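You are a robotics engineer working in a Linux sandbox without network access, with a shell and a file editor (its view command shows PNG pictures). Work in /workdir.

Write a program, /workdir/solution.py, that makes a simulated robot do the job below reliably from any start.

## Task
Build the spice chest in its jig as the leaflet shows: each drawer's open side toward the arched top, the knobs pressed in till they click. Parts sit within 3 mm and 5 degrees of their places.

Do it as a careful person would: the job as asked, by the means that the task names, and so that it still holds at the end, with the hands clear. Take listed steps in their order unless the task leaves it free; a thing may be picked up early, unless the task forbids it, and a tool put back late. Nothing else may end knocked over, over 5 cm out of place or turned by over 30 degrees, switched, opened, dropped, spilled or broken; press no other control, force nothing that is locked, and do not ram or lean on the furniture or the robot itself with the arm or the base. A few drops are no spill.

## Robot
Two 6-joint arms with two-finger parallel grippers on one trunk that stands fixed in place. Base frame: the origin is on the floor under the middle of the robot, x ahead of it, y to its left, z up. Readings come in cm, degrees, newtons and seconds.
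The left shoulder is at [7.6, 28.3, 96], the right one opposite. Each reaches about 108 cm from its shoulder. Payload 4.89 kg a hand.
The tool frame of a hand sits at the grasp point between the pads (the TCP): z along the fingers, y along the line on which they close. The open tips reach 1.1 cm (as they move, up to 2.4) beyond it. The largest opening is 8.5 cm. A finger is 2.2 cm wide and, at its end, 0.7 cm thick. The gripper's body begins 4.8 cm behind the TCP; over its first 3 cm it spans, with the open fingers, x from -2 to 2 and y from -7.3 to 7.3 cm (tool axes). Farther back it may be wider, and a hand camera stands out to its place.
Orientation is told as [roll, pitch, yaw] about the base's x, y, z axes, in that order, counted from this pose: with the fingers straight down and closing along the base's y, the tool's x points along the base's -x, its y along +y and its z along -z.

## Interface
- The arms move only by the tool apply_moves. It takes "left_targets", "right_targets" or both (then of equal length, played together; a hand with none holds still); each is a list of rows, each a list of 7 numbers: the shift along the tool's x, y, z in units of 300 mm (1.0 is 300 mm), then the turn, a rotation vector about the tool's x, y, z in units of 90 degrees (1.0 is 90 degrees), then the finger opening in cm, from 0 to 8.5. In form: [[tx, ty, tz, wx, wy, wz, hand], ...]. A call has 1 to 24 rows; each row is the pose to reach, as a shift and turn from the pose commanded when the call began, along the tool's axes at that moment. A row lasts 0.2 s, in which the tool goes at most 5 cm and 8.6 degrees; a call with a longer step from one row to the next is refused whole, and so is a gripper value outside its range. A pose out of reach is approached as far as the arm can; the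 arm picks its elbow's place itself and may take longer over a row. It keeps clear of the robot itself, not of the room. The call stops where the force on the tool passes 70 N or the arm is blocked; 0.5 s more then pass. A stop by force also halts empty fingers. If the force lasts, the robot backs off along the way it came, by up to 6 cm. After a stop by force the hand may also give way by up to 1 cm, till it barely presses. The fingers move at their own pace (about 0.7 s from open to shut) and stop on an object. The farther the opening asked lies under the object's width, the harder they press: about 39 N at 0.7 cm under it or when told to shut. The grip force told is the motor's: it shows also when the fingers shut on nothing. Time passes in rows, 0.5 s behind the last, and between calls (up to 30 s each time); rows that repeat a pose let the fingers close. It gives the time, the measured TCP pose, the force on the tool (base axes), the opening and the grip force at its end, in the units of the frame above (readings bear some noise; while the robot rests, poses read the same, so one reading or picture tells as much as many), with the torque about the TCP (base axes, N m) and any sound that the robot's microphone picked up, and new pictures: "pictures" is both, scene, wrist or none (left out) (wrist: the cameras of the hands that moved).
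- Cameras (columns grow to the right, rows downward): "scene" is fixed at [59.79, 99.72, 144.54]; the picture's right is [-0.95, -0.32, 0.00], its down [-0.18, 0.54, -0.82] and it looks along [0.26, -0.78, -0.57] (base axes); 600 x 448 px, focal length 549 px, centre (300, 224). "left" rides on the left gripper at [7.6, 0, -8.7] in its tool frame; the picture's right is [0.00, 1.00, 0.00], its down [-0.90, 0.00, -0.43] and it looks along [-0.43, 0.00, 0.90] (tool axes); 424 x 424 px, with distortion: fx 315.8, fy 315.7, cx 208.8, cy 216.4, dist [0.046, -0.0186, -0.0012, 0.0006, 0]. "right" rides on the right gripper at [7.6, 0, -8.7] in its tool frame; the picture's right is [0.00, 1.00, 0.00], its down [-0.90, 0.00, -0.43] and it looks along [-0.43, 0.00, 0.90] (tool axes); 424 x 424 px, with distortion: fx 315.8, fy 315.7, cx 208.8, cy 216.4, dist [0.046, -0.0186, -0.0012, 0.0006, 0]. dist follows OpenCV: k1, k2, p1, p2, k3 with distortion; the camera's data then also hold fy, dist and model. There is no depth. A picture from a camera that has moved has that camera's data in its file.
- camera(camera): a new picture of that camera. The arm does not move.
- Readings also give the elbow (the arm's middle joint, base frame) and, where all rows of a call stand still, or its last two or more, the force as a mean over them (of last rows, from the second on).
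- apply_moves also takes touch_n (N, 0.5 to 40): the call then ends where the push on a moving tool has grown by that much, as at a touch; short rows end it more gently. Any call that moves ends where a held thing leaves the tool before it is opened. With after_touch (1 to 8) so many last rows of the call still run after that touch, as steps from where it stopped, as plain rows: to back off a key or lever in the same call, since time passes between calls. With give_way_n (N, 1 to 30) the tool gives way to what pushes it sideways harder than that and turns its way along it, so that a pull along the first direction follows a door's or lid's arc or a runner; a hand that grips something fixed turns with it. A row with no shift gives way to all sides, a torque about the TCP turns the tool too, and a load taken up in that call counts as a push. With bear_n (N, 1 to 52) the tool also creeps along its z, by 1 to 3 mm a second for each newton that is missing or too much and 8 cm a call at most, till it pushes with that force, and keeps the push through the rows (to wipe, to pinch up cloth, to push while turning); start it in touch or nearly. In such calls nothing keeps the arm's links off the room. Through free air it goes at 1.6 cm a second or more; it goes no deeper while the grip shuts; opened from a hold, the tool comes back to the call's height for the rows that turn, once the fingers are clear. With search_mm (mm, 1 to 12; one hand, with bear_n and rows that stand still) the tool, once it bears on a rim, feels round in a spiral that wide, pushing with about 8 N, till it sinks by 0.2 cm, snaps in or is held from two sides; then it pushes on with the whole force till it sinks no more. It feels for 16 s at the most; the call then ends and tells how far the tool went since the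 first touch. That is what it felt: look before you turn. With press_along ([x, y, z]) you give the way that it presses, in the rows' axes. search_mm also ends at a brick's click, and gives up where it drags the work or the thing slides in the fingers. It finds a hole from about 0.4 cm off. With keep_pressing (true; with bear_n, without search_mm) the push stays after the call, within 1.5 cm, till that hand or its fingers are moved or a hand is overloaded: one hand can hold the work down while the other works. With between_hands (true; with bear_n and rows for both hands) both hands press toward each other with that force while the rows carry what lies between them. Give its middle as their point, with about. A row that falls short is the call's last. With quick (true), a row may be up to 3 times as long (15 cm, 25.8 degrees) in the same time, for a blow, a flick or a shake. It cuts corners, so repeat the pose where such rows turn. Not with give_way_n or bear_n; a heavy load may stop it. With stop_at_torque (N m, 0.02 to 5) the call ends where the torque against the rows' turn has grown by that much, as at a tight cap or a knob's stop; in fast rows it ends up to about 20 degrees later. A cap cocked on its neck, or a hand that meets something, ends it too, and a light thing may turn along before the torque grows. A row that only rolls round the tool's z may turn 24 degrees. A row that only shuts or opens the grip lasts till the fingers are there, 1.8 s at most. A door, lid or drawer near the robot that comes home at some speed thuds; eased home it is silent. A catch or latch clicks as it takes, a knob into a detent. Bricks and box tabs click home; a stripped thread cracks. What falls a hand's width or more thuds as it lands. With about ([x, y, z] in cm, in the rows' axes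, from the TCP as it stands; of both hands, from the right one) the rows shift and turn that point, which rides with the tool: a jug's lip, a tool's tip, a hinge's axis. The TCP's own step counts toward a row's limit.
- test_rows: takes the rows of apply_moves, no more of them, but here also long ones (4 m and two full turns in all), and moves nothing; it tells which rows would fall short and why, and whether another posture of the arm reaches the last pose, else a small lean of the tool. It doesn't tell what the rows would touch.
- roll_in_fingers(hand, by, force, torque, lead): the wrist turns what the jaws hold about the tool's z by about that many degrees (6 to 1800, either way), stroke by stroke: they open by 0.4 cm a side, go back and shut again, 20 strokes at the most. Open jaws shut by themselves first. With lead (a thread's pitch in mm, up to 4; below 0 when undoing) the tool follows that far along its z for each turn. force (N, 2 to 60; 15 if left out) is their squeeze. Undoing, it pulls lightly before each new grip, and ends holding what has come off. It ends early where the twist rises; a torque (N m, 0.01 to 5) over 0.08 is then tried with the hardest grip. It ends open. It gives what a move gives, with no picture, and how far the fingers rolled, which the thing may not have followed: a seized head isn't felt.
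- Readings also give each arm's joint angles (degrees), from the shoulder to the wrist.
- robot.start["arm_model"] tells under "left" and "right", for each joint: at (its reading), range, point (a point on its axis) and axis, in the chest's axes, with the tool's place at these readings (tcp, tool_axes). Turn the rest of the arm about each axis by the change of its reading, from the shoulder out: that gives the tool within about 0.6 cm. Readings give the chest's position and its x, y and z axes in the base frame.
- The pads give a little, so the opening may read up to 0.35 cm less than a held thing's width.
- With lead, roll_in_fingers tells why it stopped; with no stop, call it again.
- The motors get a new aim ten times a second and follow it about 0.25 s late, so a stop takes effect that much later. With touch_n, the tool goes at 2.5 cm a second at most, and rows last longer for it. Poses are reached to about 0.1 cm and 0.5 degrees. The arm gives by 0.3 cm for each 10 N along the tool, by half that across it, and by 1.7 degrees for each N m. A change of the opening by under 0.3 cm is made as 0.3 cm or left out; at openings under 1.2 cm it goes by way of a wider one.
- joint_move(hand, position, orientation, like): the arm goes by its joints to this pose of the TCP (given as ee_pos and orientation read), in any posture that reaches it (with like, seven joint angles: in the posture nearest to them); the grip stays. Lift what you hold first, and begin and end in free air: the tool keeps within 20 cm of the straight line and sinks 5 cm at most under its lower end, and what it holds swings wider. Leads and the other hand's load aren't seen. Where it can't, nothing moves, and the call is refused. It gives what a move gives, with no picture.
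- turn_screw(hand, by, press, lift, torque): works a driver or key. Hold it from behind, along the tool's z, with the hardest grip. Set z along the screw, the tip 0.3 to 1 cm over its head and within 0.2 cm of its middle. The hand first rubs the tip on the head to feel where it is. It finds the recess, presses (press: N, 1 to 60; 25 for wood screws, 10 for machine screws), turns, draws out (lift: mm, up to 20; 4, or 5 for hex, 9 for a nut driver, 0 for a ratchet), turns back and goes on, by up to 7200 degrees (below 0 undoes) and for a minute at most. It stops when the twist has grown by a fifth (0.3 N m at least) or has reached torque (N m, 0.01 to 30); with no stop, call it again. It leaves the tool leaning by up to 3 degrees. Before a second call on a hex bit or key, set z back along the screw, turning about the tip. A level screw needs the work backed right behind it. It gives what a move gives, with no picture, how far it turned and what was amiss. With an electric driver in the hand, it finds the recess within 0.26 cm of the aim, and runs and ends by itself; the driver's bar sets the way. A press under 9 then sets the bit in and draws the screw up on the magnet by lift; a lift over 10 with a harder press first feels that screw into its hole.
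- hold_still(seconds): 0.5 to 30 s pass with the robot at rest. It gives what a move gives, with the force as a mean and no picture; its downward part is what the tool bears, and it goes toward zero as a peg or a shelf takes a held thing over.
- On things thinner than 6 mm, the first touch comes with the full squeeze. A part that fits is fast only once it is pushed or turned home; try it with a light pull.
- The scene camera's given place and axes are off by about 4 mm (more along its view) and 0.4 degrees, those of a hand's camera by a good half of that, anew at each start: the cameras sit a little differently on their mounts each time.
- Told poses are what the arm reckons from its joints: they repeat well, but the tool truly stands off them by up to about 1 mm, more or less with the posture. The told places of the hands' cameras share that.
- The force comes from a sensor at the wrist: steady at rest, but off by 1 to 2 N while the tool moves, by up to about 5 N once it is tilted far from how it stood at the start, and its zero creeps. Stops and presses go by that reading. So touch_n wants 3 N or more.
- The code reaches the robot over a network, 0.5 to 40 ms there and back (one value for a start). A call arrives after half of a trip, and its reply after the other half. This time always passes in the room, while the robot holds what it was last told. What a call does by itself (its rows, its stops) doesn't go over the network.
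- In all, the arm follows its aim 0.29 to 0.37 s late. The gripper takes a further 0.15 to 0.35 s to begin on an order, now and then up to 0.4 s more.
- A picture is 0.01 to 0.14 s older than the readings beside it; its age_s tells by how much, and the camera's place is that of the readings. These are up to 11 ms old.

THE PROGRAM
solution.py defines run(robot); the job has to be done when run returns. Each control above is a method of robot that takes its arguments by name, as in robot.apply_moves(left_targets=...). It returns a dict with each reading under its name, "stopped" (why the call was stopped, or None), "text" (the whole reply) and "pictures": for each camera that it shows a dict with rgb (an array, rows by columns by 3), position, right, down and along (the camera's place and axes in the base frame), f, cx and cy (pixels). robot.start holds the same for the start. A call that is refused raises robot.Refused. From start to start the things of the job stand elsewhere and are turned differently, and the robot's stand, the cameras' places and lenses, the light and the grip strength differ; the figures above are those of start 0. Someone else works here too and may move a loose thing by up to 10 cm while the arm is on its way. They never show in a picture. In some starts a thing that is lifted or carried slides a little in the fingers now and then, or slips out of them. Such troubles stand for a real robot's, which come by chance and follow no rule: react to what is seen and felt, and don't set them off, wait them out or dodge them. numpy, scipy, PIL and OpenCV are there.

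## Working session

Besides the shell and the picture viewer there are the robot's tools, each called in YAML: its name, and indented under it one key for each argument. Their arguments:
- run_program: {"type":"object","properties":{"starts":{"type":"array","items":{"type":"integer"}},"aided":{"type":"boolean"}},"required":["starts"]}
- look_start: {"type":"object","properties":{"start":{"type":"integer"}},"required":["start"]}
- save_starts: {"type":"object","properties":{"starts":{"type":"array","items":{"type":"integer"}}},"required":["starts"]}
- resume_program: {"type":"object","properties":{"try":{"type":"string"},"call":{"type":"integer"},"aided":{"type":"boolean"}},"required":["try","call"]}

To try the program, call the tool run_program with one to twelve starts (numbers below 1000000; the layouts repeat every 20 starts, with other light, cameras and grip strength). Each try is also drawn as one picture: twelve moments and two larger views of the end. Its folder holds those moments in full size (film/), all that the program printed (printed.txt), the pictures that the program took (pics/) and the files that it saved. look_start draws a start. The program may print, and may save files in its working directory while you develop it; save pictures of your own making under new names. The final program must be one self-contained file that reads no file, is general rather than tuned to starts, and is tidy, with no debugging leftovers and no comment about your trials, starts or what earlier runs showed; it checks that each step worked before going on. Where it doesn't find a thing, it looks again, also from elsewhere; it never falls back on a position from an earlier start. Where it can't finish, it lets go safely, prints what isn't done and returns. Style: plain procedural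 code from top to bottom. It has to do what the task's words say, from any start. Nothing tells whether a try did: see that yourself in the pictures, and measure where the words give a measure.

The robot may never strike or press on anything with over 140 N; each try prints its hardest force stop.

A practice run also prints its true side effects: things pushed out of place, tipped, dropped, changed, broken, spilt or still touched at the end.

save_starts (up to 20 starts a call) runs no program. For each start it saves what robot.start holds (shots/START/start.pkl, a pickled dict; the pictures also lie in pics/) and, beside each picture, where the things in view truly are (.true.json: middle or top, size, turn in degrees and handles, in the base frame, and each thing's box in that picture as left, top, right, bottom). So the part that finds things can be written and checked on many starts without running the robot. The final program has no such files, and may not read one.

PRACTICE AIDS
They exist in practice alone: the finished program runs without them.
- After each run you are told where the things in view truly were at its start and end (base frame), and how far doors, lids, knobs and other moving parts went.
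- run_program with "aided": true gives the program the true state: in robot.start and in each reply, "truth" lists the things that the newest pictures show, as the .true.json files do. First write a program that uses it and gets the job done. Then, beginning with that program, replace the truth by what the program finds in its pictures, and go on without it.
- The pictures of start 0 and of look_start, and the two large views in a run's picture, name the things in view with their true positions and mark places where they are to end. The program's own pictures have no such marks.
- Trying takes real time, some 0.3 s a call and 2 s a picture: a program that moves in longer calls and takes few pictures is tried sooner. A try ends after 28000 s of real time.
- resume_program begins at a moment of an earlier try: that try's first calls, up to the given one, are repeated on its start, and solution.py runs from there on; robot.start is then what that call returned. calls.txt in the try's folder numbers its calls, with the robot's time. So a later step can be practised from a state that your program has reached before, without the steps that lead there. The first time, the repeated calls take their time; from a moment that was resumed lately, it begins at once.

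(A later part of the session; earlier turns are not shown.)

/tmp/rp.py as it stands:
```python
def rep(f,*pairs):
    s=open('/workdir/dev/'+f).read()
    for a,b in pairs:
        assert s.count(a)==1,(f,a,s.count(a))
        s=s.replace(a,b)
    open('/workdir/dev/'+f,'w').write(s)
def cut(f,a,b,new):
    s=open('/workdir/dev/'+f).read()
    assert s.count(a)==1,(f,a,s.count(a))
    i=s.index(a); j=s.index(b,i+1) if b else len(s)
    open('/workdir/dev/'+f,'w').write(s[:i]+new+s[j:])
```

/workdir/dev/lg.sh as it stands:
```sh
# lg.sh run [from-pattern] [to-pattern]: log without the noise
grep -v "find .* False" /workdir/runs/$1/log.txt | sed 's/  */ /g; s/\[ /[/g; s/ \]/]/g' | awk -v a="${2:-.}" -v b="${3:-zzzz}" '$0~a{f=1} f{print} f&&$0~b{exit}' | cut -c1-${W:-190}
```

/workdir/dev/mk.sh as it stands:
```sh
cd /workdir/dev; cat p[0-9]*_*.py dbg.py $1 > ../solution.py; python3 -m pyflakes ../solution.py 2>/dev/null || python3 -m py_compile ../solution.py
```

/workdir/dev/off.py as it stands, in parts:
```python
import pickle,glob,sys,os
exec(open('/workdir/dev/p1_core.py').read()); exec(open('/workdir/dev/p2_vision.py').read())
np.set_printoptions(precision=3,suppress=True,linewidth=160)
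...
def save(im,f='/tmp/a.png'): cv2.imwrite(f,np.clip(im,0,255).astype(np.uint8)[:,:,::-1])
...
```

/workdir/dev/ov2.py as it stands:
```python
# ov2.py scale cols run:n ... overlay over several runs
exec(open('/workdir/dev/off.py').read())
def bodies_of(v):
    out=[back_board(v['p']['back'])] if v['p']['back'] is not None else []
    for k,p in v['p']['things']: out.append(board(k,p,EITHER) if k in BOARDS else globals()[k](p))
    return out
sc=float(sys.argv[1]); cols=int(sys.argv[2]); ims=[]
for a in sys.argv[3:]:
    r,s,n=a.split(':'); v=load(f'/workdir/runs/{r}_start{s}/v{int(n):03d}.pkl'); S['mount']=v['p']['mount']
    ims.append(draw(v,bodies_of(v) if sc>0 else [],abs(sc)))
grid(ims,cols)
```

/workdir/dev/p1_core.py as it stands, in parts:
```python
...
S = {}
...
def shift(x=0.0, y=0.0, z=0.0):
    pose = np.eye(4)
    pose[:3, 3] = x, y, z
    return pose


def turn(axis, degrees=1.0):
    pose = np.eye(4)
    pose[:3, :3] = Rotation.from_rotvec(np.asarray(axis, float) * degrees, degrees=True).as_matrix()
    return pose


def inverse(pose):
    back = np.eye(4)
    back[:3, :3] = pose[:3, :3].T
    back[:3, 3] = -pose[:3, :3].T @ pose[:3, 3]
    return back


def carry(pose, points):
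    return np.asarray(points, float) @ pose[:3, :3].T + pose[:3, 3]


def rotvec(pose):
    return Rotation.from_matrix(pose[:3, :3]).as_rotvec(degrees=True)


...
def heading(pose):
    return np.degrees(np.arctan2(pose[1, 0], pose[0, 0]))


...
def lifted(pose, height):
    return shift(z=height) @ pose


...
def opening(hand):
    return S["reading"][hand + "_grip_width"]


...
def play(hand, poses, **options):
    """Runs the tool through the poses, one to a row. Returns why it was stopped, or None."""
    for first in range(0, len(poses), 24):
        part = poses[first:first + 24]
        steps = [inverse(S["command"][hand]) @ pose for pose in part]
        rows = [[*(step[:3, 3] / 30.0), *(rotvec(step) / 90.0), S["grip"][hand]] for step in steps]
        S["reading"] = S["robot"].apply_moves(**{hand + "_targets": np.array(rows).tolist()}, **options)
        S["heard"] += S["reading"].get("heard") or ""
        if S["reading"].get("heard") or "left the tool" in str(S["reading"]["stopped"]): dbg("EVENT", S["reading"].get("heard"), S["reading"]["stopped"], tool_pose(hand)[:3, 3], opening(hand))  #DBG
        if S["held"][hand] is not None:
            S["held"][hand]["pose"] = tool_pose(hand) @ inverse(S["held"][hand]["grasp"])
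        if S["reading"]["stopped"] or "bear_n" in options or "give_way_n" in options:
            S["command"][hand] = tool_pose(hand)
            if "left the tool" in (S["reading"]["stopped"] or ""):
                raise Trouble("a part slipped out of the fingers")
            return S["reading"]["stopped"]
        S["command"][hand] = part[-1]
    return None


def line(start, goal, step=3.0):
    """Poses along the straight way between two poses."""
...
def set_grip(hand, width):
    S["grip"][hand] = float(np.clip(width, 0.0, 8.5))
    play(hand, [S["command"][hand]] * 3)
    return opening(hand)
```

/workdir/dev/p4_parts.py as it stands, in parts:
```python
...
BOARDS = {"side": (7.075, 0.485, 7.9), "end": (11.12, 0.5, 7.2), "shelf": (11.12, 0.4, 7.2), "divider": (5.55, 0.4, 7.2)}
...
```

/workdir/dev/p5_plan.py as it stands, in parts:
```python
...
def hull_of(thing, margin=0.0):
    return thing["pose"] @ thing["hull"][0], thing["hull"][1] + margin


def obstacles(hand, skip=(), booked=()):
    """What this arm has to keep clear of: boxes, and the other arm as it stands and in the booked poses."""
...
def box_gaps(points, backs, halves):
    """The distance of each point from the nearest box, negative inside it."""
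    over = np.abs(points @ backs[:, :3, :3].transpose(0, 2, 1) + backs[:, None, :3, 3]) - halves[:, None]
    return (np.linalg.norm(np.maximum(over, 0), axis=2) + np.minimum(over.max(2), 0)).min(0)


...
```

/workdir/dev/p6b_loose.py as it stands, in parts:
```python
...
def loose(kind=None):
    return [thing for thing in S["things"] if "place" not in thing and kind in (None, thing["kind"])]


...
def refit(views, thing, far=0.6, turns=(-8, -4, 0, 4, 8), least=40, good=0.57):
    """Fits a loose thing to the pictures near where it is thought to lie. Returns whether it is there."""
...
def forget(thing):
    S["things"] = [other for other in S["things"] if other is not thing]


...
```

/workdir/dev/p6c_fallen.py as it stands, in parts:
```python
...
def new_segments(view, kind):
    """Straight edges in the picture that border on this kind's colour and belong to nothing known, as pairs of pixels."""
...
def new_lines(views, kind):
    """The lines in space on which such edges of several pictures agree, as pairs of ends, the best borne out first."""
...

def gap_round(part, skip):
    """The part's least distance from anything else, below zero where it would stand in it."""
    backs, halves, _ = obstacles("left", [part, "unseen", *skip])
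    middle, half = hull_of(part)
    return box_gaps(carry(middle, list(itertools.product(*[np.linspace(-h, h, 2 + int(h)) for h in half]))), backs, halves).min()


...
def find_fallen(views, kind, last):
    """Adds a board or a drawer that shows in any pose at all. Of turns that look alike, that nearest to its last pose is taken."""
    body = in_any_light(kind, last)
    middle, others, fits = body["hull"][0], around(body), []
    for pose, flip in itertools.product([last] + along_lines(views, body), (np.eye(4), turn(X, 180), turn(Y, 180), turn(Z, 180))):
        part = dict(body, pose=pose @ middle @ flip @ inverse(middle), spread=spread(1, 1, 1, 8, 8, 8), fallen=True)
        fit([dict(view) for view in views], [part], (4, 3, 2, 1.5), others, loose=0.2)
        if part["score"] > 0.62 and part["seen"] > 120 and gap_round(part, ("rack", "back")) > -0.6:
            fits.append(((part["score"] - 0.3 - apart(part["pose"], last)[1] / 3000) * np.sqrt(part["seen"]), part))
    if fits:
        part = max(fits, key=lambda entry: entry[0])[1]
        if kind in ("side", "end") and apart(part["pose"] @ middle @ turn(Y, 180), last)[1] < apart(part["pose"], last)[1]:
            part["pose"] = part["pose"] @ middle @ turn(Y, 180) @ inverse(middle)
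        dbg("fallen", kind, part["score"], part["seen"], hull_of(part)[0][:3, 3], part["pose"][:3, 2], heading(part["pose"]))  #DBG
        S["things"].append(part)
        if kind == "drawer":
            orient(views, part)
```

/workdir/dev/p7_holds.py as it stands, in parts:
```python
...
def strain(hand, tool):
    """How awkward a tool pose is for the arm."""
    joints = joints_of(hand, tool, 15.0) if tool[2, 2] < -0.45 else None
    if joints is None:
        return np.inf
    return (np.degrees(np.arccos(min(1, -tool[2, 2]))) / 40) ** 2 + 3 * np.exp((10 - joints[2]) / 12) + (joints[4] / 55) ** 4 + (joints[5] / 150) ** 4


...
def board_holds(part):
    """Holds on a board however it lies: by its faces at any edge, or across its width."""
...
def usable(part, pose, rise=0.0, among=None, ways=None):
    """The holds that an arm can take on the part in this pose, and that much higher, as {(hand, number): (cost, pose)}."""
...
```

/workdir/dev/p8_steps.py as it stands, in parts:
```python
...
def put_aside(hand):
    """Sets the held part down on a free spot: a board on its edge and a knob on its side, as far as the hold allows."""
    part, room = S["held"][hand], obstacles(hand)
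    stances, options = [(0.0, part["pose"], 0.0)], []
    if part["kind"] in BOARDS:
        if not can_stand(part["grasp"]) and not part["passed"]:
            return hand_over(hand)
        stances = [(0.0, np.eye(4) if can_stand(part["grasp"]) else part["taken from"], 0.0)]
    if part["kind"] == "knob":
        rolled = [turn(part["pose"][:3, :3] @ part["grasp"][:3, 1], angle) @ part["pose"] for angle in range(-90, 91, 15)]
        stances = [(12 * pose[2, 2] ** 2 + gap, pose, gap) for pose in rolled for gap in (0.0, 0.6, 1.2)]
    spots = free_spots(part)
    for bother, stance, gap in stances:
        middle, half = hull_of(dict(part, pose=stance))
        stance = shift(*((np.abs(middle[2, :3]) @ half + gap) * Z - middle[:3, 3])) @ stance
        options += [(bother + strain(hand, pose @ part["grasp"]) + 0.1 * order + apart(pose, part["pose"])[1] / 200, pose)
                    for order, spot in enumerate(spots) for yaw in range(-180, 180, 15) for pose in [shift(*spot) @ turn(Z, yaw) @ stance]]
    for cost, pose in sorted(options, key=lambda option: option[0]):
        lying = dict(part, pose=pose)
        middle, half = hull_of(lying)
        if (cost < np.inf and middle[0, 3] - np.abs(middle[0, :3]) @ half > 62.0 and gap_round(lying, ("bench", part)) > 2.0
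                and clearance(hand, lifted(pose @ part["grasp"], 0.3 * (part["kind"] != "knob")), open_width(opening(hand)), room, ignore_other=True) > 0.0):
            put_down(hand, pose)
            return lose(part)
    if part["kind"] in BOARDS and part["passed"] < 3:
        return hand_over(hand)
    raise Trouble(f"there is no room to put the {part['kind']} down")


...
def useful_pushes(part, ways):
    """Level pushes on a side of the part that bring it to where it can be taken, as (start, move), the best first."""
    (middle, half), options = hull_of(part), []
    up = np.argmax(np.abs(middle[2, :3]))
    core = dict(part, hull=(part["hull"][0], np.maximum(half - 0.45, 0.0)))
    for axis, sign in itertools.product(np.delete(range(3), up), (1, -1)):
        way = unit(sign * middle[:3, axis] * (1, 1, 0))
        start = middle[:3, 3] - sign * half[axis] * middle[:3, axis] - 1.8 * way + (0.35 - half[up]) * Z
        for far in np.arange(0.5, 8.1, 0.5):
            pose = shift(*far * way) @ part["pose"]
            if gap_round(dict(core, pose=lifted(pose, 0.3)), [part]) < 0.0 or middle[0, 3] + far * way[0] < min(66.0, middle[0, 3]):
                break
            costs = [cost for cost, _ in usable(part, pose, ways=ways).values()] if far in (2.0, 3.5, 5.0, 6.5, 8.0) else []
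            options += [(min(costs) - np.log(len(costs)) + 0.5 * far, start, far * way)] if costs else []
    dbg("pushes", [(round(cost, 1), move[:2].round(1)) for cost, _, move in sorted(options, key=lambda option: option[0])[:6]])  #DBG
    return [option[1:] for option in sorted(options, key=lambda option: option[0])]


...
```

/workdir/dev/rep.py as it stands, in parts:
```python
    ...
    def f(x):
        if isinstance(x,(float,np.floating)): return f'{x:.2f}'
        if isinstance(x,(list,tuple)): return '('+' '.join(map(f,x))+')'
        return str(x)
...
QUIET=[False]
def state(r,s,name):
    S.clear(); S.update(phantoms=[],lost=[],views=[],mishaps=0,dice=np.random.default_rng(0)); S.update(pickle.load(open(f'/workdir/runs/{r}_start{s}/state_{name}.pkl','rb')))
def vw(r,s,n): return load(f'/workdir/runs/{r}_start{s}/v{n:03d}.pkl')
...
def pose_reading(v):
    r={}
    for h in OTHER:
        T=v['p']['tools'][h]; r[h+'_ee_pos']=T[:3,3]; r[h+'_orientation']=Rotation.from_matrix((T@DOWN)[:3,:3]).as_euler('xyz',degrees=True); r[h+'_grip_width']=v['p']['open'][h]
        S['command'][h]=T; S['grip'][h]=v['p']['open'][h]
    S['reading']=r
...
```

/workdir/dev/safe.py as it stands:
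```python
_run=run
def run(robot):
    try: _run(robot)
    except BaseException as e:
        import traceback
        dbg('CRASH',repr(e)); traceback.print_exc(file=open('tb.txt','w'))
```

```bash
cd /workdir/dev; mkdir -p old/c7; cp p[0-9]*_*.py old/c7/; python3 - <<'E'
exec(open('/tmp/rp.py').read())
rep('p1_core.py',
('''            if "left the tool" in (S["reading"]["stopped"] or ""):''','''            if S["held"][hand] and "left the tool" in (S["reading"]["stopped"] or ""):'''),
('''    play(hand, [S["command"][hand]] * 3)
    return opening(hand)''','''    if play(hand, [S["command"][hand]] * 3):
        play(hand, [S["command"][hand]] * 3)'''))
E
grep -n "= set_grip\|(set_grip" p*.py
cat > /tmp/t32.py <<'E'
exec(open('/workdir/dev/rep.py').read())
r,s,n,k='037',227,35,'2'
state(r,s,k); QUIET[0]=True
vs=[vw(r,s,n-k) for k in (2,1,0)]
print([ (t['kind'],hull_of(t)[0][:3,3].round(1),round(heading(t['pose']))) for t in loose() if t['kind'] in BOARDS], S['shoulder'])
part=max(loose('end'),key=lambda p:p['pose'][0,3]); forget(part); pose_reading(vs[-1])
find_fallen(vs,'end',part['pose']); f=S['things'][-1]; print(round(f['score'],2),hull_of(f)[0].round(2))
print({k:(v[0][:3,3].round(1),v[1].round(1)) for k,v in S['fixtures'].items() if k in ('leaflet','stand','rack')})
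pickle.dump({k:v for k,v in S.items() if k!='robot'},open('/tmp/s227.pkl','wb'))
ways=board_holds(f)
def show(tag):
    picks=usable(f,f['pose'],ways=ways); print(tag,len(picks))
    for k in sorted(picks,key=lambda k:picks[k][0])[:4]:
        b,g,w=ways[k[1]]; t=f['pose']@g
        print('  ',k,round(picks[k][0],1),round(b,1),round(w,2),'tilt',round(np.degrees(np.arccos(-t[2,2]))),'at',g[:3,3].round(1),t[:3,3].round(1))
show('as is')
print('reachable',sum(strain('left',f['pose']@g)<np.inf for b,g,w in ways),len(ways))
forget(loose('end')[0]); show('other end gone')
forget(loose('shelf')[0]); show('shelf gone')
E
python3 /tmp/t32.py; python3 ov2.py 1.3 3 037:227:33 037:227:34 037:227:35; W=150 sh lg.sh 037_start227 "CHECKPOINT 2" "seek" | head -20
```

```text
[('divider', array([76. , 37.5, 78.4]), 85), ('divider', array([83.8, 36.9, 78.4]), 85), ('end', array([91.6, 36.2, 78.4]), -95), ('shelf', array([95.4, 35.9, 78.4]), -95), ('end', array([99.3, 35.6, 78.4]), 85)] {'left': array([ 6.02, 42.  , 96.  ]), 'right': array([  6.02, -42.  ,  96.  ])}
0.71 [[ 0.09 -0.05 -0.99 96.9 ]
 [ 1.   -0.    0.09 35.54]
 [-0.01 -1.    0.05 76.34]
 [ 0.    0.    0.    1.  ]]
{'leaflet': (array([116.4,   2.1,  85.2]), array([15.9, 21.5,  4.6])), 'stand': (array([117.2,   2.1,  74.4]), array([12.2, 21.5,  0.8])), 'rack': (array([87.7, 36.6, 75.2]), array([14.2,  5.2,  1.2]))}
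as is 0
reachable 0 2464
other end gone 0
shelf gone 0
177s p31 CHECKPOINT 2
177s p31 grasp end tilt 20 offset 0 depth 0.30 flip 0 lean 5
183s p32 before pick end left 0.86 178.00 [0.05 0.05 0.01] [0.01 -0.2 -0.]
189s p32 gripped 0.99 [-2.6 -0.34 1.43] [0.11 -0.03 0.12] [-0.04 -0.05 -0.02]
192s p32 EVENT None stopped in row 8 (left hand): the held thing left the tool; the commanded pose is now the measured one [98.19 35.71 87.74] 0.00
192s p32 TROUBLE a part slipped out of the fingers stopped in row 8 (left hand): the held thing left the tool; the commanded pose is now the measured 
194s p32 LOST end 0.00 [98.17 35.7 87.73] [98.14 35.7 88.03]
214s p35 PLACED end [5.8 0.] 0.39 18.00 [0. 0.15 0.6] [0. -0. 0.14]
214s p35 fallen end 0.84 662.00 [103.39 34.97 76.19] [0.9 -0.08 -0.42] 85.22
214s p35 seek end True 3
```

View /tmp/a.png

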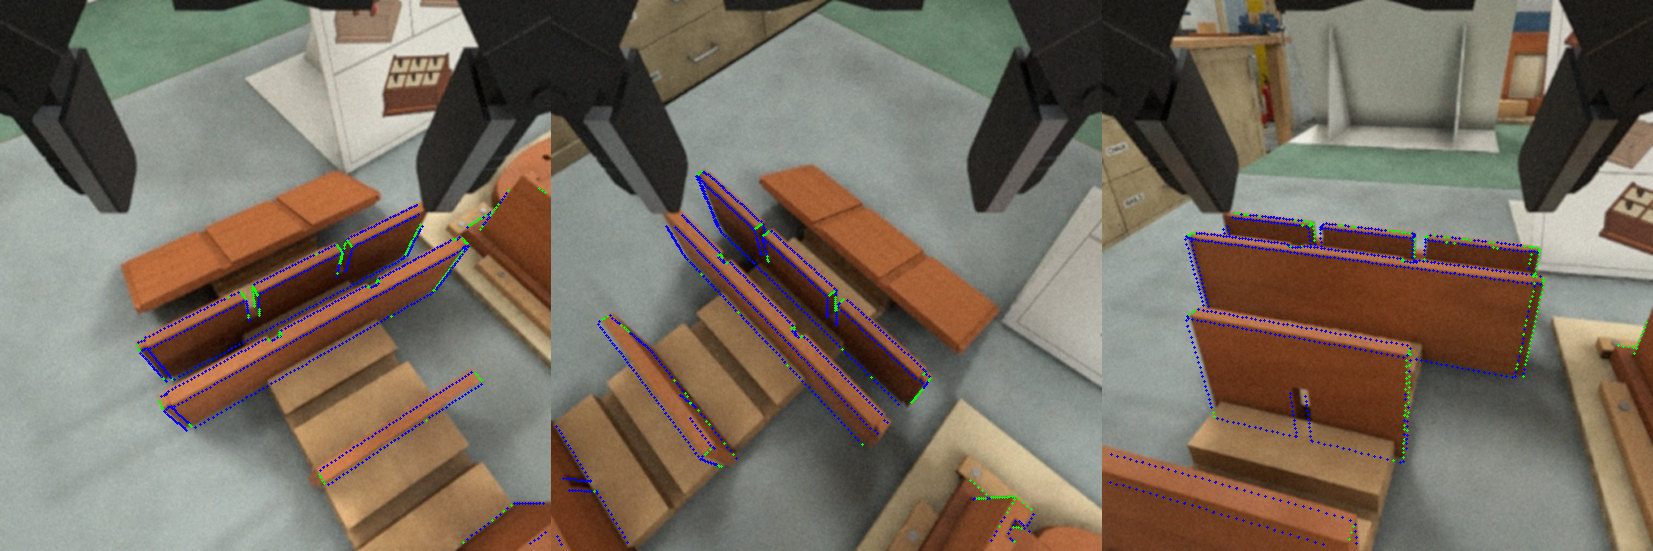

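```bash
cd /workdir/dev; cat > /tmp/t32.py <<'E'
exec(open('/workdir/dev/rep.py').read())
r,s,n,k='037',227,35,'2'
state(r,s,k); QUIET[0]=True
vs=[vw(r,s,n-k) for k in (2,1,0)]
part=max(loose('end'),key=lambda p:p['pose'][0,3]); forget(part); pose_reading(vs[-1])
find_fallen(vs,'end',shift(-1.1,0,6)@part['pose']); f=S['things'][-1]; print(round(f['score'],2),hull_of(f)[0].round(2))
pickle.dump({k:v for k,v in S.items() if k!='robot'},open('/tmp/s227.pkl','wb'))
ways=board_holds(f)
QUIET[0]=False
def show(tag):
    t0=time.time()
    picks=usable(f,f['pose'],ways=ways); print(tag,len(picks))
    for k in sorted(picks,key=lambda k:picks[k][0])[:4]:
        b,g,w=ways[k[1]]; t=f['pose']@g
        print('  ',k,round(picks[k][0],1),round(b,1),round(w,2),'tilt',round(np.degrees(np.arccos(-t[2,2]))),'at',g[:3,3].round(1),t[:3,3].round(1))
    useful_pushes(f,ways); print(round(time.time()-t0),'s')
show('as is')
print('reachable',sum(strain('left',f['pose']@g)<np.inf for b,g,w in ways),len(ways))
forget(loose('end')[0]); show('other end gone')
forget(loose('shelf')[0]); show('shelf gone')
E
python3 /tmp/t32.py
```

```text
0.71 [[ 0.09 -0.05 -0.99 96.9 ]
 [ 1.   -0.    0.09 35.54]
 [-0.01 -1.    0.05 76.34]
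 [ 0.    0.    0.    1.  ]]
as is 0
pushes ()
0 s
reachable 0 2464
other end gone 0
pushes ()
0 s
shelf gone 0
pushes ((2.80 [-2.   0.2]) (2.90 [-3.5  0.3]) (3.50 [-5.   0.4]) (4.80 [-6.5  0.6]) (5.50 [-8.   0.7]))
2 s
```

```bash
cd /workdir/dev; cat > /tmp/t33.py <<'E'
exec(open('/workdir/dev/rep.py').read())
r,s,n,k='037',227,35,'2'
state(r,s,k); QUIET[0]=True
vs=[vw(r,s,n-k) for k in (2,1,0)]
part=max(loose('end'),key=lambda p:p['pose'][0,3]); forget(part); pose_reading(vs[-1])
for b in loose():
    if b['kind'] in BOARDS:
        p0=b['pose']; ok=refit([dict(v) for v in vs],b,1.0,(-4,-2,0,2,4)); print(b['kind'],ok,round(b['score'],2),b['seen'],(b['pose']-p0)[:3,3].round(2),rotvec(b['pose']@inverse(p0)).round(1))
find_fallen(vs,'end',shift(-1.1,0,6)@part['pose']); f=S['things'][-1]; print(round(f['score'],2),hull_of(f)[0].round(2))
pickle.dump({k:v for k,v in S.items() if k!='robot'},open('/tmp/s227.pkl','wb'))
E
python3 /tmp/t33.py; cat p6_survey.py | sed -n 95,193p; cat p3_fit.py | sed -n 95,203p
```

```text
divider True 0.94 109.0 [0.19 0.02 0.04] [0.5 0.3 0.1]
divider True 0.91 367.0 [ 0.21 -0.01 -0.  ] [-0.1 -0.2 -0.2]
end True 0.88 881.0 [ 0.18 -0.03  0.04] [ 0.  -0.1 -0.1]
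shelf True 0.78 951.0 [ 0.17 -0.02  0.04] [-0.  -0.7 -0.1]
0.63 [[ 0.09  0.08 -0.99 96.74]
 [ 1.   -0.02  0.09 35.52]
 [-0.01 -1.   -0.08 77.8 ]
 [ 0.    0.    0.    1.  ]]

def find_jig_and_rack():
    """Looks over the bench from above till both show."""
    views = []
    for y, yaw in ((8, -15), (38, 0), (-12, -30), (55, 10), (22, 30)):
        view = look_at("left", (85.0, y, 78.0), 46.0, (yaw,), (25, 35, 45))
        views += [view] if view else []
        if len(views) < 2:
            continue
        jig_score, jig = best_match(level_map(views, "back", BENCH + BACK_TOP), back_pattern, 19.0, range(-180, 180, 4))
        rack_score, rack = match_rack(views, jig)
        dbg("survey", jig_score, jig[:2, 3], heading(jig), rack_score, rack[:2, 3], heading(rack))  #DBG
        if jig_score > 0.6 and rack_score > 0.35:
            return views, lifted(jig, BENCH + BACK_TOP), rack
    raise Trouble("the jig and the rack were not found")


def find_leaflet(views, jig):
    """Finds the white sheet that leans back behind the jig, and books the room that it takes up."""
    lean, white = shift(z=1.3) @ turn(Y, -60.0), (0.2, 0.3, 0.5)
    edges = rim(carry(lean, oblong(0, 29.6, -20.8, 20.8, 0)), lean[:3, 2], white, white, 1.0)
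    sheet = {"kind": "leaflet", "edges": edges, "boxes": [], "spread": spread(1.5, 1.5, 0.3, 0.1, 0.5, 3.0)}
    poses = [lifted(jig, -BACK_TOP) @ shift(20, y) @ turn(Z, yaw) for y in range(-18, 19, 6) for yaw in range(-15, 16, 2)]
    search(views, sheet, [], poses, (8 * jig[:3, 0], 3 * jig[:3, 1]), 0.5)
    fit(views, [sheet], (6, 4, 3, 2), loose=1.0)
    dbg("leaflet", (inverse(jig) @ sheet["pose"])[:3, 3], heading(sheet["pose"]), sheet["score"])  #DBG
    if sheet["score"] < 0.65:
        return False
    S["fixtures"]["leaflet"] = box((-1.6, -21.5, -9.0), (30.2, 21.5, 0.3), sheet["pose"] @ lean)
    S["fixtures"]["stand"] = box((-0.5, -21.5, 0), (24.0, 21.5, 1.5), sheet["pose"])
    return True


def calibrate(hand, back, views):
    """Learns how a hand's camera truly sits, from the back board seen with the wrist turned several ways."""
    middle = back["pose"][:3, 3]
    toward = bearing(hand, middle)
    for turned, distance in ((-85, 28), (-30, 24), (25, 30), (85, 28)):
        view = look_at(hand, middle, distance, (toward + turned,), (25, 35, 45, 55), (0, 20 * np.sign(-turned), 35 * np.sign(-turned)))
        views += [view] if view else []
    fit(views, [back], (12, 10, 8, 6, 5, 4, 3, 2, 2, 1.5), mounts=tuple(sorted({view["name"] for view in views})))
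    dbg("calibrate", hand, len(views), back["pose"][:3, 3], rotvec(back["pose"]), back["score"], S["mount"][hand][:3, 3], rotvec(S["mount"][hand]))  #DBG
    return back["score"] > 0.8


def stand_boards(views, rack):
    """Fits the boards to the rack's pictures, each with its slots toward the side that fits better."""
    boards = [board(kind, rack @ shift((slot - 3) * RACK_PITCH, 0, RACK_FLOOR + BOARDS[kind][2]) @ turn(Z, 90))
              for slot, kind in enumerate(RACK_ORDER)]
    base = {"pose": rack, "boxes": [RACK]}
    for yaws, far, grain in (((-3, -1.5, 0, 1.5, 3), 1.2, 0.18), ((-0.7, 0, 0.7), 0.27, 0.09)):
        for part in boards:
            poses = [part["pose"] @ turn(Z, yaw + flip) for yaw in yaws for flip in (0, 180)]
            search(views, part, [base] + [other for other in boards if other is not part], poses, (0.75 * far * rack[:3, 0], far * rack[:3, 1]), grain)
    fit(views, boards, (3, 2, 1.5), [base])
    dbg("boards", np.array([b["score"] for b in boards]))  #DBG
    return boards


def survey():
    S["fixtures"].update(bench=box((59.5, -130, 0), (200, 130, BENCH)), unseen=box((59.5, -130, 0), (200, 130, BENCH + 11)),
                         leaflet=box((0, -130, -60), (32, 130, 0), shift(96, 0, BENCH) @ turn(Y, -60)))
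    views, jig, rack = find_jig_and_rack()
    back = back_board(jig)
    back["spread"] = spread(1.0, 1.0, 0.001, 0.02, 0.02, 3.0)
    fit(views, [back], (8, 6, 4, 3), loose=3.0)
    S["fixtures"]["unseen"] = box((59.5, -130, 0), (200, 130, BENCH + 9))
    fronts = []
    for y in (0, 12, -12):
        front = look_at("left", carry(back["pose"], (24, y, 8)), 52.0, (0, -20), (48,))
        fronts += [front] if front else []
        if find_leaflet(views + fronts, back["pose"]):
            break
    for view in views:
        view["nudge"] = np.eye(4)
    for hand in ("left", "right"):
        if not calibrate(hand, back, views) and not calibrate(hand, back, views):
            raise Trouble("the cameras do not agree on the back board")
    travel("right", rest_pose("right"))
    back["spread"] = spread(0.01, 0.01, 0.01, 0.01, 0.01, 0.03)
    S["back"] = back
    S["fixtures"].update({name: box(low, high, back["pose"]) for name, (low, high) in JIG.items()})
    views = views[:2]
    for turns, distance in (((-90, 0), 30.0), ((-75, 20), 34.0), ((-100, -30), 38.0)):
        axis = heading(rack) if abs(heading(rack)) < 90 else wrap(heading(rack) + 180)
        close = [look_at("left", carry(rack, (0, 0, 8)), distance, (axis + turned,), (25, 35), (0, -np.sign(turned) * 15)) for turned in turns]
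        close = [view for view in close if view]
        views += close
        rack = match_rack(views, jig)[1]
        boards = stand_boards(close, rack)
        if min(part["score"] for part in boards) > 0.6:
            break
    else:
        raise Trouble("the boards in the rack were not made out")
    S["things"] += boards
    rack[:2, 3] = boards[3]["pose"][:2, 3]
    S["fixtures"]["rack"] = rack @ RACK[0], RACK[1]


def contrast(slope, colours):
    """The strength of colour steps under each point's weights; without weights, any step counts."""
    return np.where(colours.any(-1), (slope * colours).sum(-1), np.linalg.norm(slope, axis=-1) * 0.6)


def find_edges(view, body, screens, reach):
    """Looks across each visible edge point for its edge in the picture."""
    index, pixels, across, colours = outline_of(view, body, screens)
    offsets = np.arange(-reach - 2.5, reach + 2.51, 0.5)
    spots = pixels[:, None] + offsets[None, :, None] * across[:, None]
    profile = sum(sample(view["rgb"], spots + side * across[:, None, ::-1] * (1, -1)) for side in (-1.2, 0, 1.2)) / 3
    strength = contrast((profile[:, 3:-1] - profile[:, 1:-3]) * 0.6 + (profile[:, 4:] - profile[:, :-4]) * 0.3, colours[:, None])
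    offsets = offsets[2:-2]
    peak = (strength[:, 1:-1] >= strength[:, :-2]) & (strength[:, 1:-1] > strength[:, 2:])
    best = 1 + np.argmax(peak * np.sqrt(np.maximum(strength[:, 1:-1], 0)) / (1 + (offsets[1:-1] / reach) ** 2), 1)
    rows = np.arange(len(best))
    low, top, high = (strength[rows, best + k] for k in (-1, 0, 1))
    at = offsets[best] + 0.25 * np.clip((high - low) / np.maximum(2 * top - low - high, 1e-6), -1, 1)
    weight = peak[rows, best - 1] * np.clip((top - 4.0) / 12.0, 0, 1)
    return index, pixels + at[:, None] * across, across, weight


def slopes(view, point, grain):
    """The picture's change of colour along its rows and columns, blurred by about that many cm at the point."""
    blur = np.clip(np.round(1.4 * grain * view["lens"][0, 0] / np.linalg.norm(point - view["told"][:3, 3])) / 2, 0.5, 6.0)
    if blur not in view["slopes"]:
        soft = cv2.GaussianBlur(view["rgb"], (0, 0), blur)
        view["slopes"][blur] = [cv2.Sobel(soft, -1, *order, scale=0.3 * np.hypot(blur, 1.0)) for order in ((1, 0), (0, 1))]
    return view["slopes"][blur]


def search(views, body, others, poses, spans, grain):
    """Puts the body where most of its edges lie on edges of the pictures, and returns each pose's best score.

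    Each of the poses is tried on a grid of that grain, which reaches out both ways along each of the spans.
    """
    steps = [np.outer(np.arange(-count, count + 1) * grain, unit(span)) for span in spans for count in [round(np.linalg.norm(span) / grain)]]
    shifts = np.array([sum(parts) for parts in itertools.product(*steps)])
    screens, scores = boxes_of(others), np.zeros((len(poses), len(shifts)))
    for view in views:
        images = slopes(view, poses[0][:3, 3], grain)
        for pose, row in zip(poses, scores):
            index, _, across, colours = outline_of(view, dict(body, pose=pose), screens)
            if len(index):
                spots = project(view, carry(pose, body["edges"][index, :3]) + shifts[:, None]).astype(np.float32)
                slope = sum(cv2.remap(image, spots, None, cv2.INTER_LINEAR) * across[:, k, None] for k, image in enumerate(images))
                strength = np.maximum(contrast(slope, colours), 0)
                sight = unit(carry(inverse(pose), view["told"][:3, 3]))
                row += (strength / (strength + 15.0) - 0.25) @ np.linalg.norm(np.cross(body["edges"][index, 3:6], sight), axis=1)
    best, where = np.unravel_index(np.argmax(scores), scores.shape)
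    body["pose"] = shift(*shifts[where]) @ poses[best]
    return scores.max(1)


def spread(x, y, z, roll, pitch, yaw, axes=np.eye(4)):
    """Weights that let a pose stray by about so much along and about the given axes."""
    both = np.kron(np.eye(2), axes[:3, :3])
    return both @ np.diag(np.array([x, y, z, *np.radians([roll, pitch, yaw])]) ** -2.0) @ both.T


def share(hits):
    return hits[:, 0].sum() / max(hits[:, 1].sum(), 1)


def fit(views, bodies, reaches, others=(), loose=0.3, mounts=()):
    """Moves the bodies, and a little the cameras, till the bodies' outlines lie on the pictures' edges.

    A body's "spread" says how far it may stray, in its own axes, from where it was at first. Each body
    gets a "score": the share of its visible outline that has found an edge close by. Its "hits" count,
    for each outline point, the pictures in which it found one and those in which it showed.
    """
    blocks = [(body, "pose", body["pose"], body["spread"]) for body in bodies]
    blocks += [(view, "nudge", np.eye(4), spread(0.1, 0.1, 0.1, 0.15, 0.15, 0.15) / loose ** 2) for view in views]
    blocks += [(S["mount"], name, np.eye(4), spread(0.25, 0.25, 0.3, 0.3, 0.3, 0.3)) for name in mounts]
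    for reach in reaches:
        screens = [boxes_of([other for other in (*bodies, *others) if other is not body]) for body in bodies]
        found = [(v, b, find_edges(view, body, screens[b], reach)) for v, view in enumerate(views) for b, body in enumerate(bodies)]
        for _ in range(3):
            matrix = block_diag(*[block[3] for block in blocks])
            pull = -matrix @ np.concatenate([untwist(inverse(first) @ owner[key]) for owner, key, first, _ in blocks])
            for body in bodies:
                body["hits"] = np.zeros((len(body["edges"]), 2))
            for v, b, (index, targets, across, weight) in found:
                if not len(index):
                    continue
                view, body = views[v], bodies[b]
                relative = inverse(camera_pose(view)) @ body["pose"]
                own = body["edges"][index, :3]
                local = carry(relative, own)
                pixels = to_pixels(view, local)
                miss = ((targets - pixels) * across).sum(1)
                gradient = np.stack([((to_pixels(view, local + 1e-3 * e) - pixels) * across).sum(1) * 1e3 for e in np.eye(3)], 1)
                turned = gradient @ relative[:3, :3]
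                by_camera = -np.c_[gradient, np.cross(local, gradient)]
                parts = [(b, np.c_[turned, np.cross(own, turned)]), (len(bodies) + v, by_camera)]
                if view["name"] in mounts:
                    parts.append((len(bodies) + len(views) + mounts.index(view["name"]), by_camera))
                columns = np.concatenate([np.arange(6) + 6 * k for k, _ in parts])
                jacobian = np.hstack([part for _, part in parts])
                trust = 2.0 * weight / (1 + (miss / max(0.35, 0.3 * reach)) ** 2) ** 2 / max(1.0, reach / 2) ** 2
                matrix[np.ix_(columns, columns)] += jacobian.T @ (jacobian * trust[:, None])
                pull[columns] += jacobian.T @ (miss * trust)
                body["hits"][index] += np.c_[(np.abs(miss) < np.maximum(0.8, 22.0 / local[:, 2])) & (weight > 0.1), np.ones(len(index))]
            for (owner, key, _, _), step in zip(blocks, np.linalg.solve(matrix, pull).reshape(-1, 6)):
                owner[key] = owner[key] @ twist(step)
    for body in bodies:
        body["score"], body["seen"] = share(body["hits"]), body["hits"][:, 1].sum()
```

```bash
cd /workdir/dev; cat off.py | head -50; cat p2_vision.py; cat > /tmp/t33.py <<'E'
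exec(open('/workdir/dev/rep.py').read())
r,s,n,k='037',227,35,'2'
state(r,s,k); QUIET[0]=True
vs=[vw(r,s,n-k) for k in (2,1,0)]
part=max(loose('end'),key=lambda p:p['pose'][0,3]); forget(part); pose_reading(vs[-1])
for l in new_lines(vs,'end'): print(l.round(1).tolist())
ims=[]
for v in vs:
    im=np.ascontiguousarray(v['rgb'].clip(0,255).astype(np.uint8))
    for a,b in new_segments(v,'end'): cv2.line(im,tuple(a.astype(int)),tuple(b.astype(int)),(0,255,0),1)
    ims.append(im[::-1,::-1])
from PIL import Image
Image.fromarray(np.hstack(ims)).save('/tmp/a.png')
E
python3 /tmp/t33.py
```

```text
import pickle,glob,sys,os
exec(open('/workdir/dev/p1_core.py').read()); exec(open('/workdir/dev/p2_vision.py').read())
np.set_printoptions(precision=3,suppress=True,linewidth=160)
S['mount']={k:np.eye(4) for k in('left','right','scene')}
def load(f):
    p=pickle.load(open(f,'rb')); v=make_view(p['hand'],p); v['p']=p; v['file']=os.path.basename(f); return v
def ortho(v,frame,w,h,res):
    xs=np.arange(w,-w,-res); ys=np.arange(h,-h,-res)
    P=np.stack([*np.meshgrid(xs,ys,indexing='ij'),np.zeros((len(xs),len(ys)))],-1)
    return sample(v['rgb'],project(v,carry(frame,P)))
def save(im,f='/tmp/a.png'): cv2.imwrite(f,np.clip(im,0,255).astype(np.uint8)[:,:,::-1])
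exec(open('/workdir/dev/p3_fit.py').read())
_load=load
def load(f):
    v=_load(f); p=v['p']
    for h in OTHER: v['blockers']+=hand_boxes(p['tools'][h],p['open'][h])
    return v
def draw(v,bodies,scale=2,reach=2):
    im=cv2.resize(v['rgb'],None,fx=scale,fy=scale,interpolation=cv2.INTER_CUBIC)
    for b in bodies:
        if not len(b['edges']): continue
        idx,t,a,w=find_edges(v,b,boxes_of([o for o in bodies if o is not b]),reach)
        if not len(idx): continue
        px=project(v,carry(b['pose'],b['edges'][idx,:3])); m=np.abs(((t-px)*a).sum(1))
        for q,mm,ww in zip(px,m,w):
            cv2.circle(im,tuple(np.round(((q+.5)*scale-.5)*16).astype(int)),16,(0,255,0) if mm<.8 and ww>.1 else (0,0,255),-1,cv2.LINE_AA,4)
    return im[::-1,::-1] if v['name']!='scene' else im
def grid(ims,cols,f='/tmp/a.png'):
    ims=list(ims)
    while len(ims)%cols: ims.append(np.zeros_like(ims[0]))
    save(np.vstack([np.hstack(ims[i:i+cols]) for i in range(0,len(ims),cols)]),f)
def edge_stats(views,body,others,groups,reach=2):
    """mean outward offset (cm) of the found edges for each group of outline rows"""
    acc={}
    for v in views:
        idx,t,a,w=find_edges(v,body,others,reach)
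        if not len(idx): continue
        P=carry(body['pose'],body['edges'][idx,:3]); px=project(v,P)
        inn=np.cross(body['edges'][idx,6:9],body['edges'][idx,3:6])@body['pose'][:3,:3].T
        g=((project(v,P+0.01*inn)-px)*a).sum(1)*100
        m=((t-px)*a).sum(1)
        for i,mm,gg,ww in zip(idx,m,g,w):
            if ww>.3: acc.setdefault(groups[i],[]).append((mm,gg))
    out={}
    for k,l in acc.items():
        l=np.array(l); out[k]=(-np.median(l[:,0]/l[:,1]),len(l),np.std(l[:,0]))
    return out
def dimfit(views,bodies,reaches,mounts,loose=0.3,intr=False,gs=0.2):
    """like fit, with a free outward offset per edge group (body['groups']), optional height offset ('hgroups') and lens"""
    keys=sorted({g for b in bodies for g in b['groups'] if g}|{g for b in bodies for g in b.get('hgroups',[]) if g})
# ---------------------------------------------------------------- cameras

def make_view(name, picture):
    """A picture with its lens and its camera's told pose (x right, y down, z along the view)."""
    told = shift(*picture["position"])
    told[:3, :3] = Rotation.from_matrix(np.array([picture[k] for k in ("right", "down", "along")]).T).as_matrix()
    return {"name": name, "rgb": np.asarray(picture["rgb"], np.float32), "told": told, "nudge": np.eye(4),
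            "lens": np.array([[picture["f"], 0, picture["cx"] - 0.5],
                              [0, picture.get("fy", picture["f"]), picture["cy"] - 0.5], [0, 0, 1.0]]),
            "dist": np.array(picture.get("dist", np.zeros(5)), float), "blockers": [], "slopes": {}}


def camera_pose(view):
    return view["told"] @ view["nudge"] @ S["mount"][view["name"]]


def to_pixels(view, local):
    """Pixel places of points that are given in the camera's own axes."""
    depth = np.maximum(local[..., 2], 1e-3)
    x, y = np.clip(local[..., 0] / depth, -1.6, 1.6), np.clip(local[..., 1] / depth, -1.6, 1.6)
    k1, k2, p1, p2, k3 = view["dist"]
    r2 = x * x + y * y
    bend = 1 + r2 * (k1 + r2 * (k2 + r2 * k3))
    u = x * bend + 2 * p1 * x * y + p2 * (r2 + 2 * x * x)
    v = y * bend + p1 * (r2 + 2 * y * y) + 2 * p2 * x * y
    lens = view["lens"]
    return np.stack([lens[0, 0] * u + lens[0, 2], lens[1, 1] * v + lens[1, 2]], -1)


def project(view, points):
    return to_pixels(view, carry(inverse(camera_pose(view)), points))


def rays(view, pixels):
    flat = cv2.undistortPoints(np.asarray(pixels, float).reshape(-1, 1, 2), view["lens"], view["dist"]).reshape(-1, 2)
    return np.c_[flat, np.ones(len(flat))] @ camera_pose(view)[:3, :3].T


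def on_level(view, pixels, height):
    """Where the pixels' rays meet a level plane."""
    origin, ways = camera_pose(view)[:3, 3], rays(view, pixels)
    return origin + ways * ((height - origin[2]) / np.minimum(ways[:, 2], -1e-3))[:, None]


def sample(image, pixels):
    pixels = np.asarray(pixels, np.float32)
    x = np.clip(pixels[..., 0], 0, image.shape[1] - 1.001)
    y = np.clip(pixels[..., 1], 0, image.shape[0] - 1.001)
    i, j = y.astype(int), x.astype(int)
    a, b = y - i, x - j
    if image.ndim == 3:
        a, b = a[..., None], b[..., None]
    return (image[i, j] * (1 - b) + image[i, j + 1] * b) * (1 - a) + (image[i + 1, j] * (1 - b) + image[i + 1, j + 1] * b) * a


[[92.8, 18.9, 76.1], [87.9, 18.9, 76.2]]
[[83.1, 30.9, 82.7], [84.1, 41.6, 82.6]]
[[101.9, 46.8, 76.3], [99.3, 24.1, 78.0]]
[[96.4, 27.9, 90.9], [94.1, 28.0, 92.2]]
[[92.5, 17.4, 74.0], [88.9, 17.4, 74.0]]
[[95.5, 29.6, 92.2], [97.1, 24.8, 89.2]]
[[92.9, 18.9, 76.0], [87.9, 18.7, 75.6]]
[[108.2, 46.3, 74.5], [101.2, 40.7, 83.6]]
[[92.6, 19.2, 76.6], [89.9, 18.4, 75.4]]
[[90.3, 19.7, 84.6], [87.8, 19.9, 85.5]]
```

View /tmp/a.png

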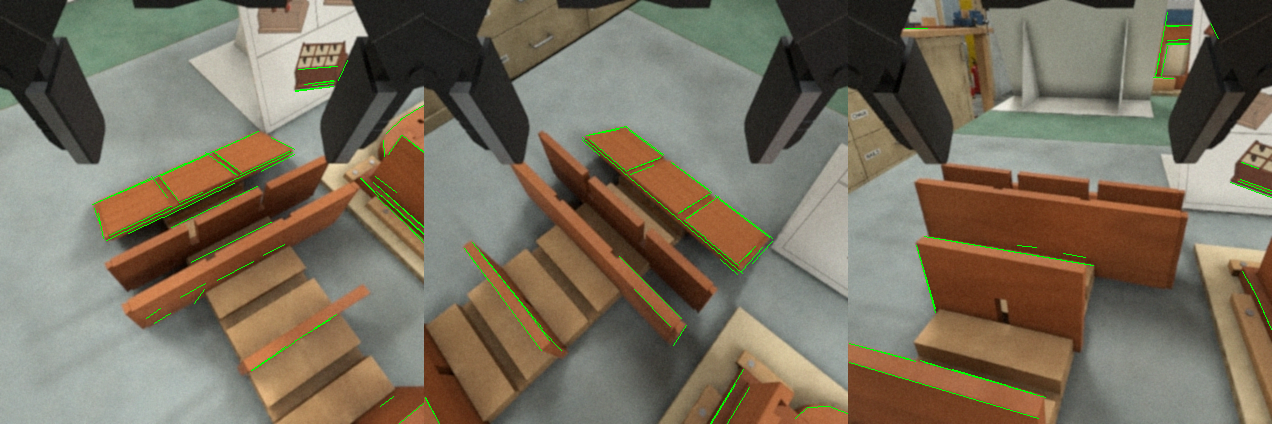

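```bash
cd /workdir/dev; python3 - <<'E'
exec(open('/tmp/rp.py').read())
rep('p6c_fallen.py',
('''def gap_round(part, skip):
    """The part's least distance from anything else, below zero where it would stand in it."""
    backs, halves, _ = obstacles("left", [part, "unseen", *skip])
    middle, half = hull_of(part)
    return box_gaps(carry(middle, list(itertools.product(*[np.linspace(-h, h, 2 + int(h)) for h in half]))), backs, halves).min()
''','''def gap_round(part, skip):
    """The least distance of the part's core, 0.4 cm under its skin, from anything else; below zero where it would stand in it."""
    backs, halves, _ = obstacles("left", [part, "unseen", *skip])
    middle, half = hull_of(part, -0.4)
    return box_gaps(carry(middle, list(itertools.product(*[np.linspace(-h, h, 2 + int(4 * h)) for h in half]))), backs, halves).min()
'''),
('''gap_round(part, ("rack", "back")) > -0.6''','''gap_round(part, ("rack", "back")) > -0.2'''))
rep('p8_steps.py',
('''gap_round(lying, ("bench", part)) > 2.0''','''gap_round(lying, ("bench", part)) > 2.4'''),
('''    core = dict(part, hull=(part["hull"][0], np.maximum(half - 0.45, 0.0)))
''',''),
('''gap_round(dict(core, pose=lifted(pose, 0.3)), [part]) < 0.0''','''gap_round(dict(part, pose=lifted(pose, 0.3)), [part]) < -0.05'''))
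E
cat > /tmp/t32.py <<'E'
exec(open('/workdir/dev/rep.py').read())
r,s,n,k='037',227,35,'2'
state(r,s,k); QUIET[0]=True
vs=[vw(r,s,n-k) for k in (2,1,0)]
part=max(loose('end'),key=lambda p:p['pose'][0,3]); forget(part); pose_reading(vs[-1])
n0=len(S['things']); find_fallen(vs,'end',shift(-1.1,0,6)@part['pose']); print('found',len(S['things'])-n0)
del S['things'][n0:]
guess=shift(103.39,34.97,76.19)@turn(Z,85.22)@turn(X,114.8)@shift(z=3.6); print(guess[:3,2])
find_fallen(vs,'end',guess); f=S['things'][-1]; print(round(f['score'],2),hull_of(f)[0].round(2))
pickle.dump({k:v for k,v in S.items() if k!='robot'},open('/tmp/s227.pkl','wb'))
ways=board_holds(f)
QUIET[0]=False
def show(tag):
    t0=time.time()
    picks=usable(f,f['pose'],ways=ways); print(tag,len(picks))
    for k in sorted(picks,key=lambda k:picks[k][0])[:4]:
        b,g,w=ways[k[1]]; t=f['pose']@g
        print('  ',k,round(picks[k][0],1),round(b,1),round(w,2),'tilt',round(np.degrees(np.arccos(-t[2,2]))),'at',g[:3,3].round(1),t[:3,3].round(1))
    useful_pushes(f,ways); print(round(time.time()-t0),'s')
show('as is')
print('reachable',sum(strain('left',f['pose']@g)<np.inf for b,g,w in ways),len(ways))
forget(loose('end')[0]); show('other end gone')
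forget(loose('shelf')[0]); show('shelf gone')
E
python3 /tmp/t32.py
```

```text
found 0
[ 0.905 -0.076 -0.419]
0.84 [[  0.08   0.42   0.9  103.39]
 [  1.    -0.03  -0.08  34.97]
 [ -0.     0.91  -0.42  76.19]
 [  0.     0.     0.     1.  ]]
as is 0
pushes ()
0 s
reachable 0 2464
other end gone 0
pushes ()
0 s
shelf gone 0
pushes ()
0 s
```

```bash
cd /workdir/dev; sh mk.sh safe.py; python3 -m pyflakes ../solution.py | head
```

```text
python3.13: No module named pyflakes
```

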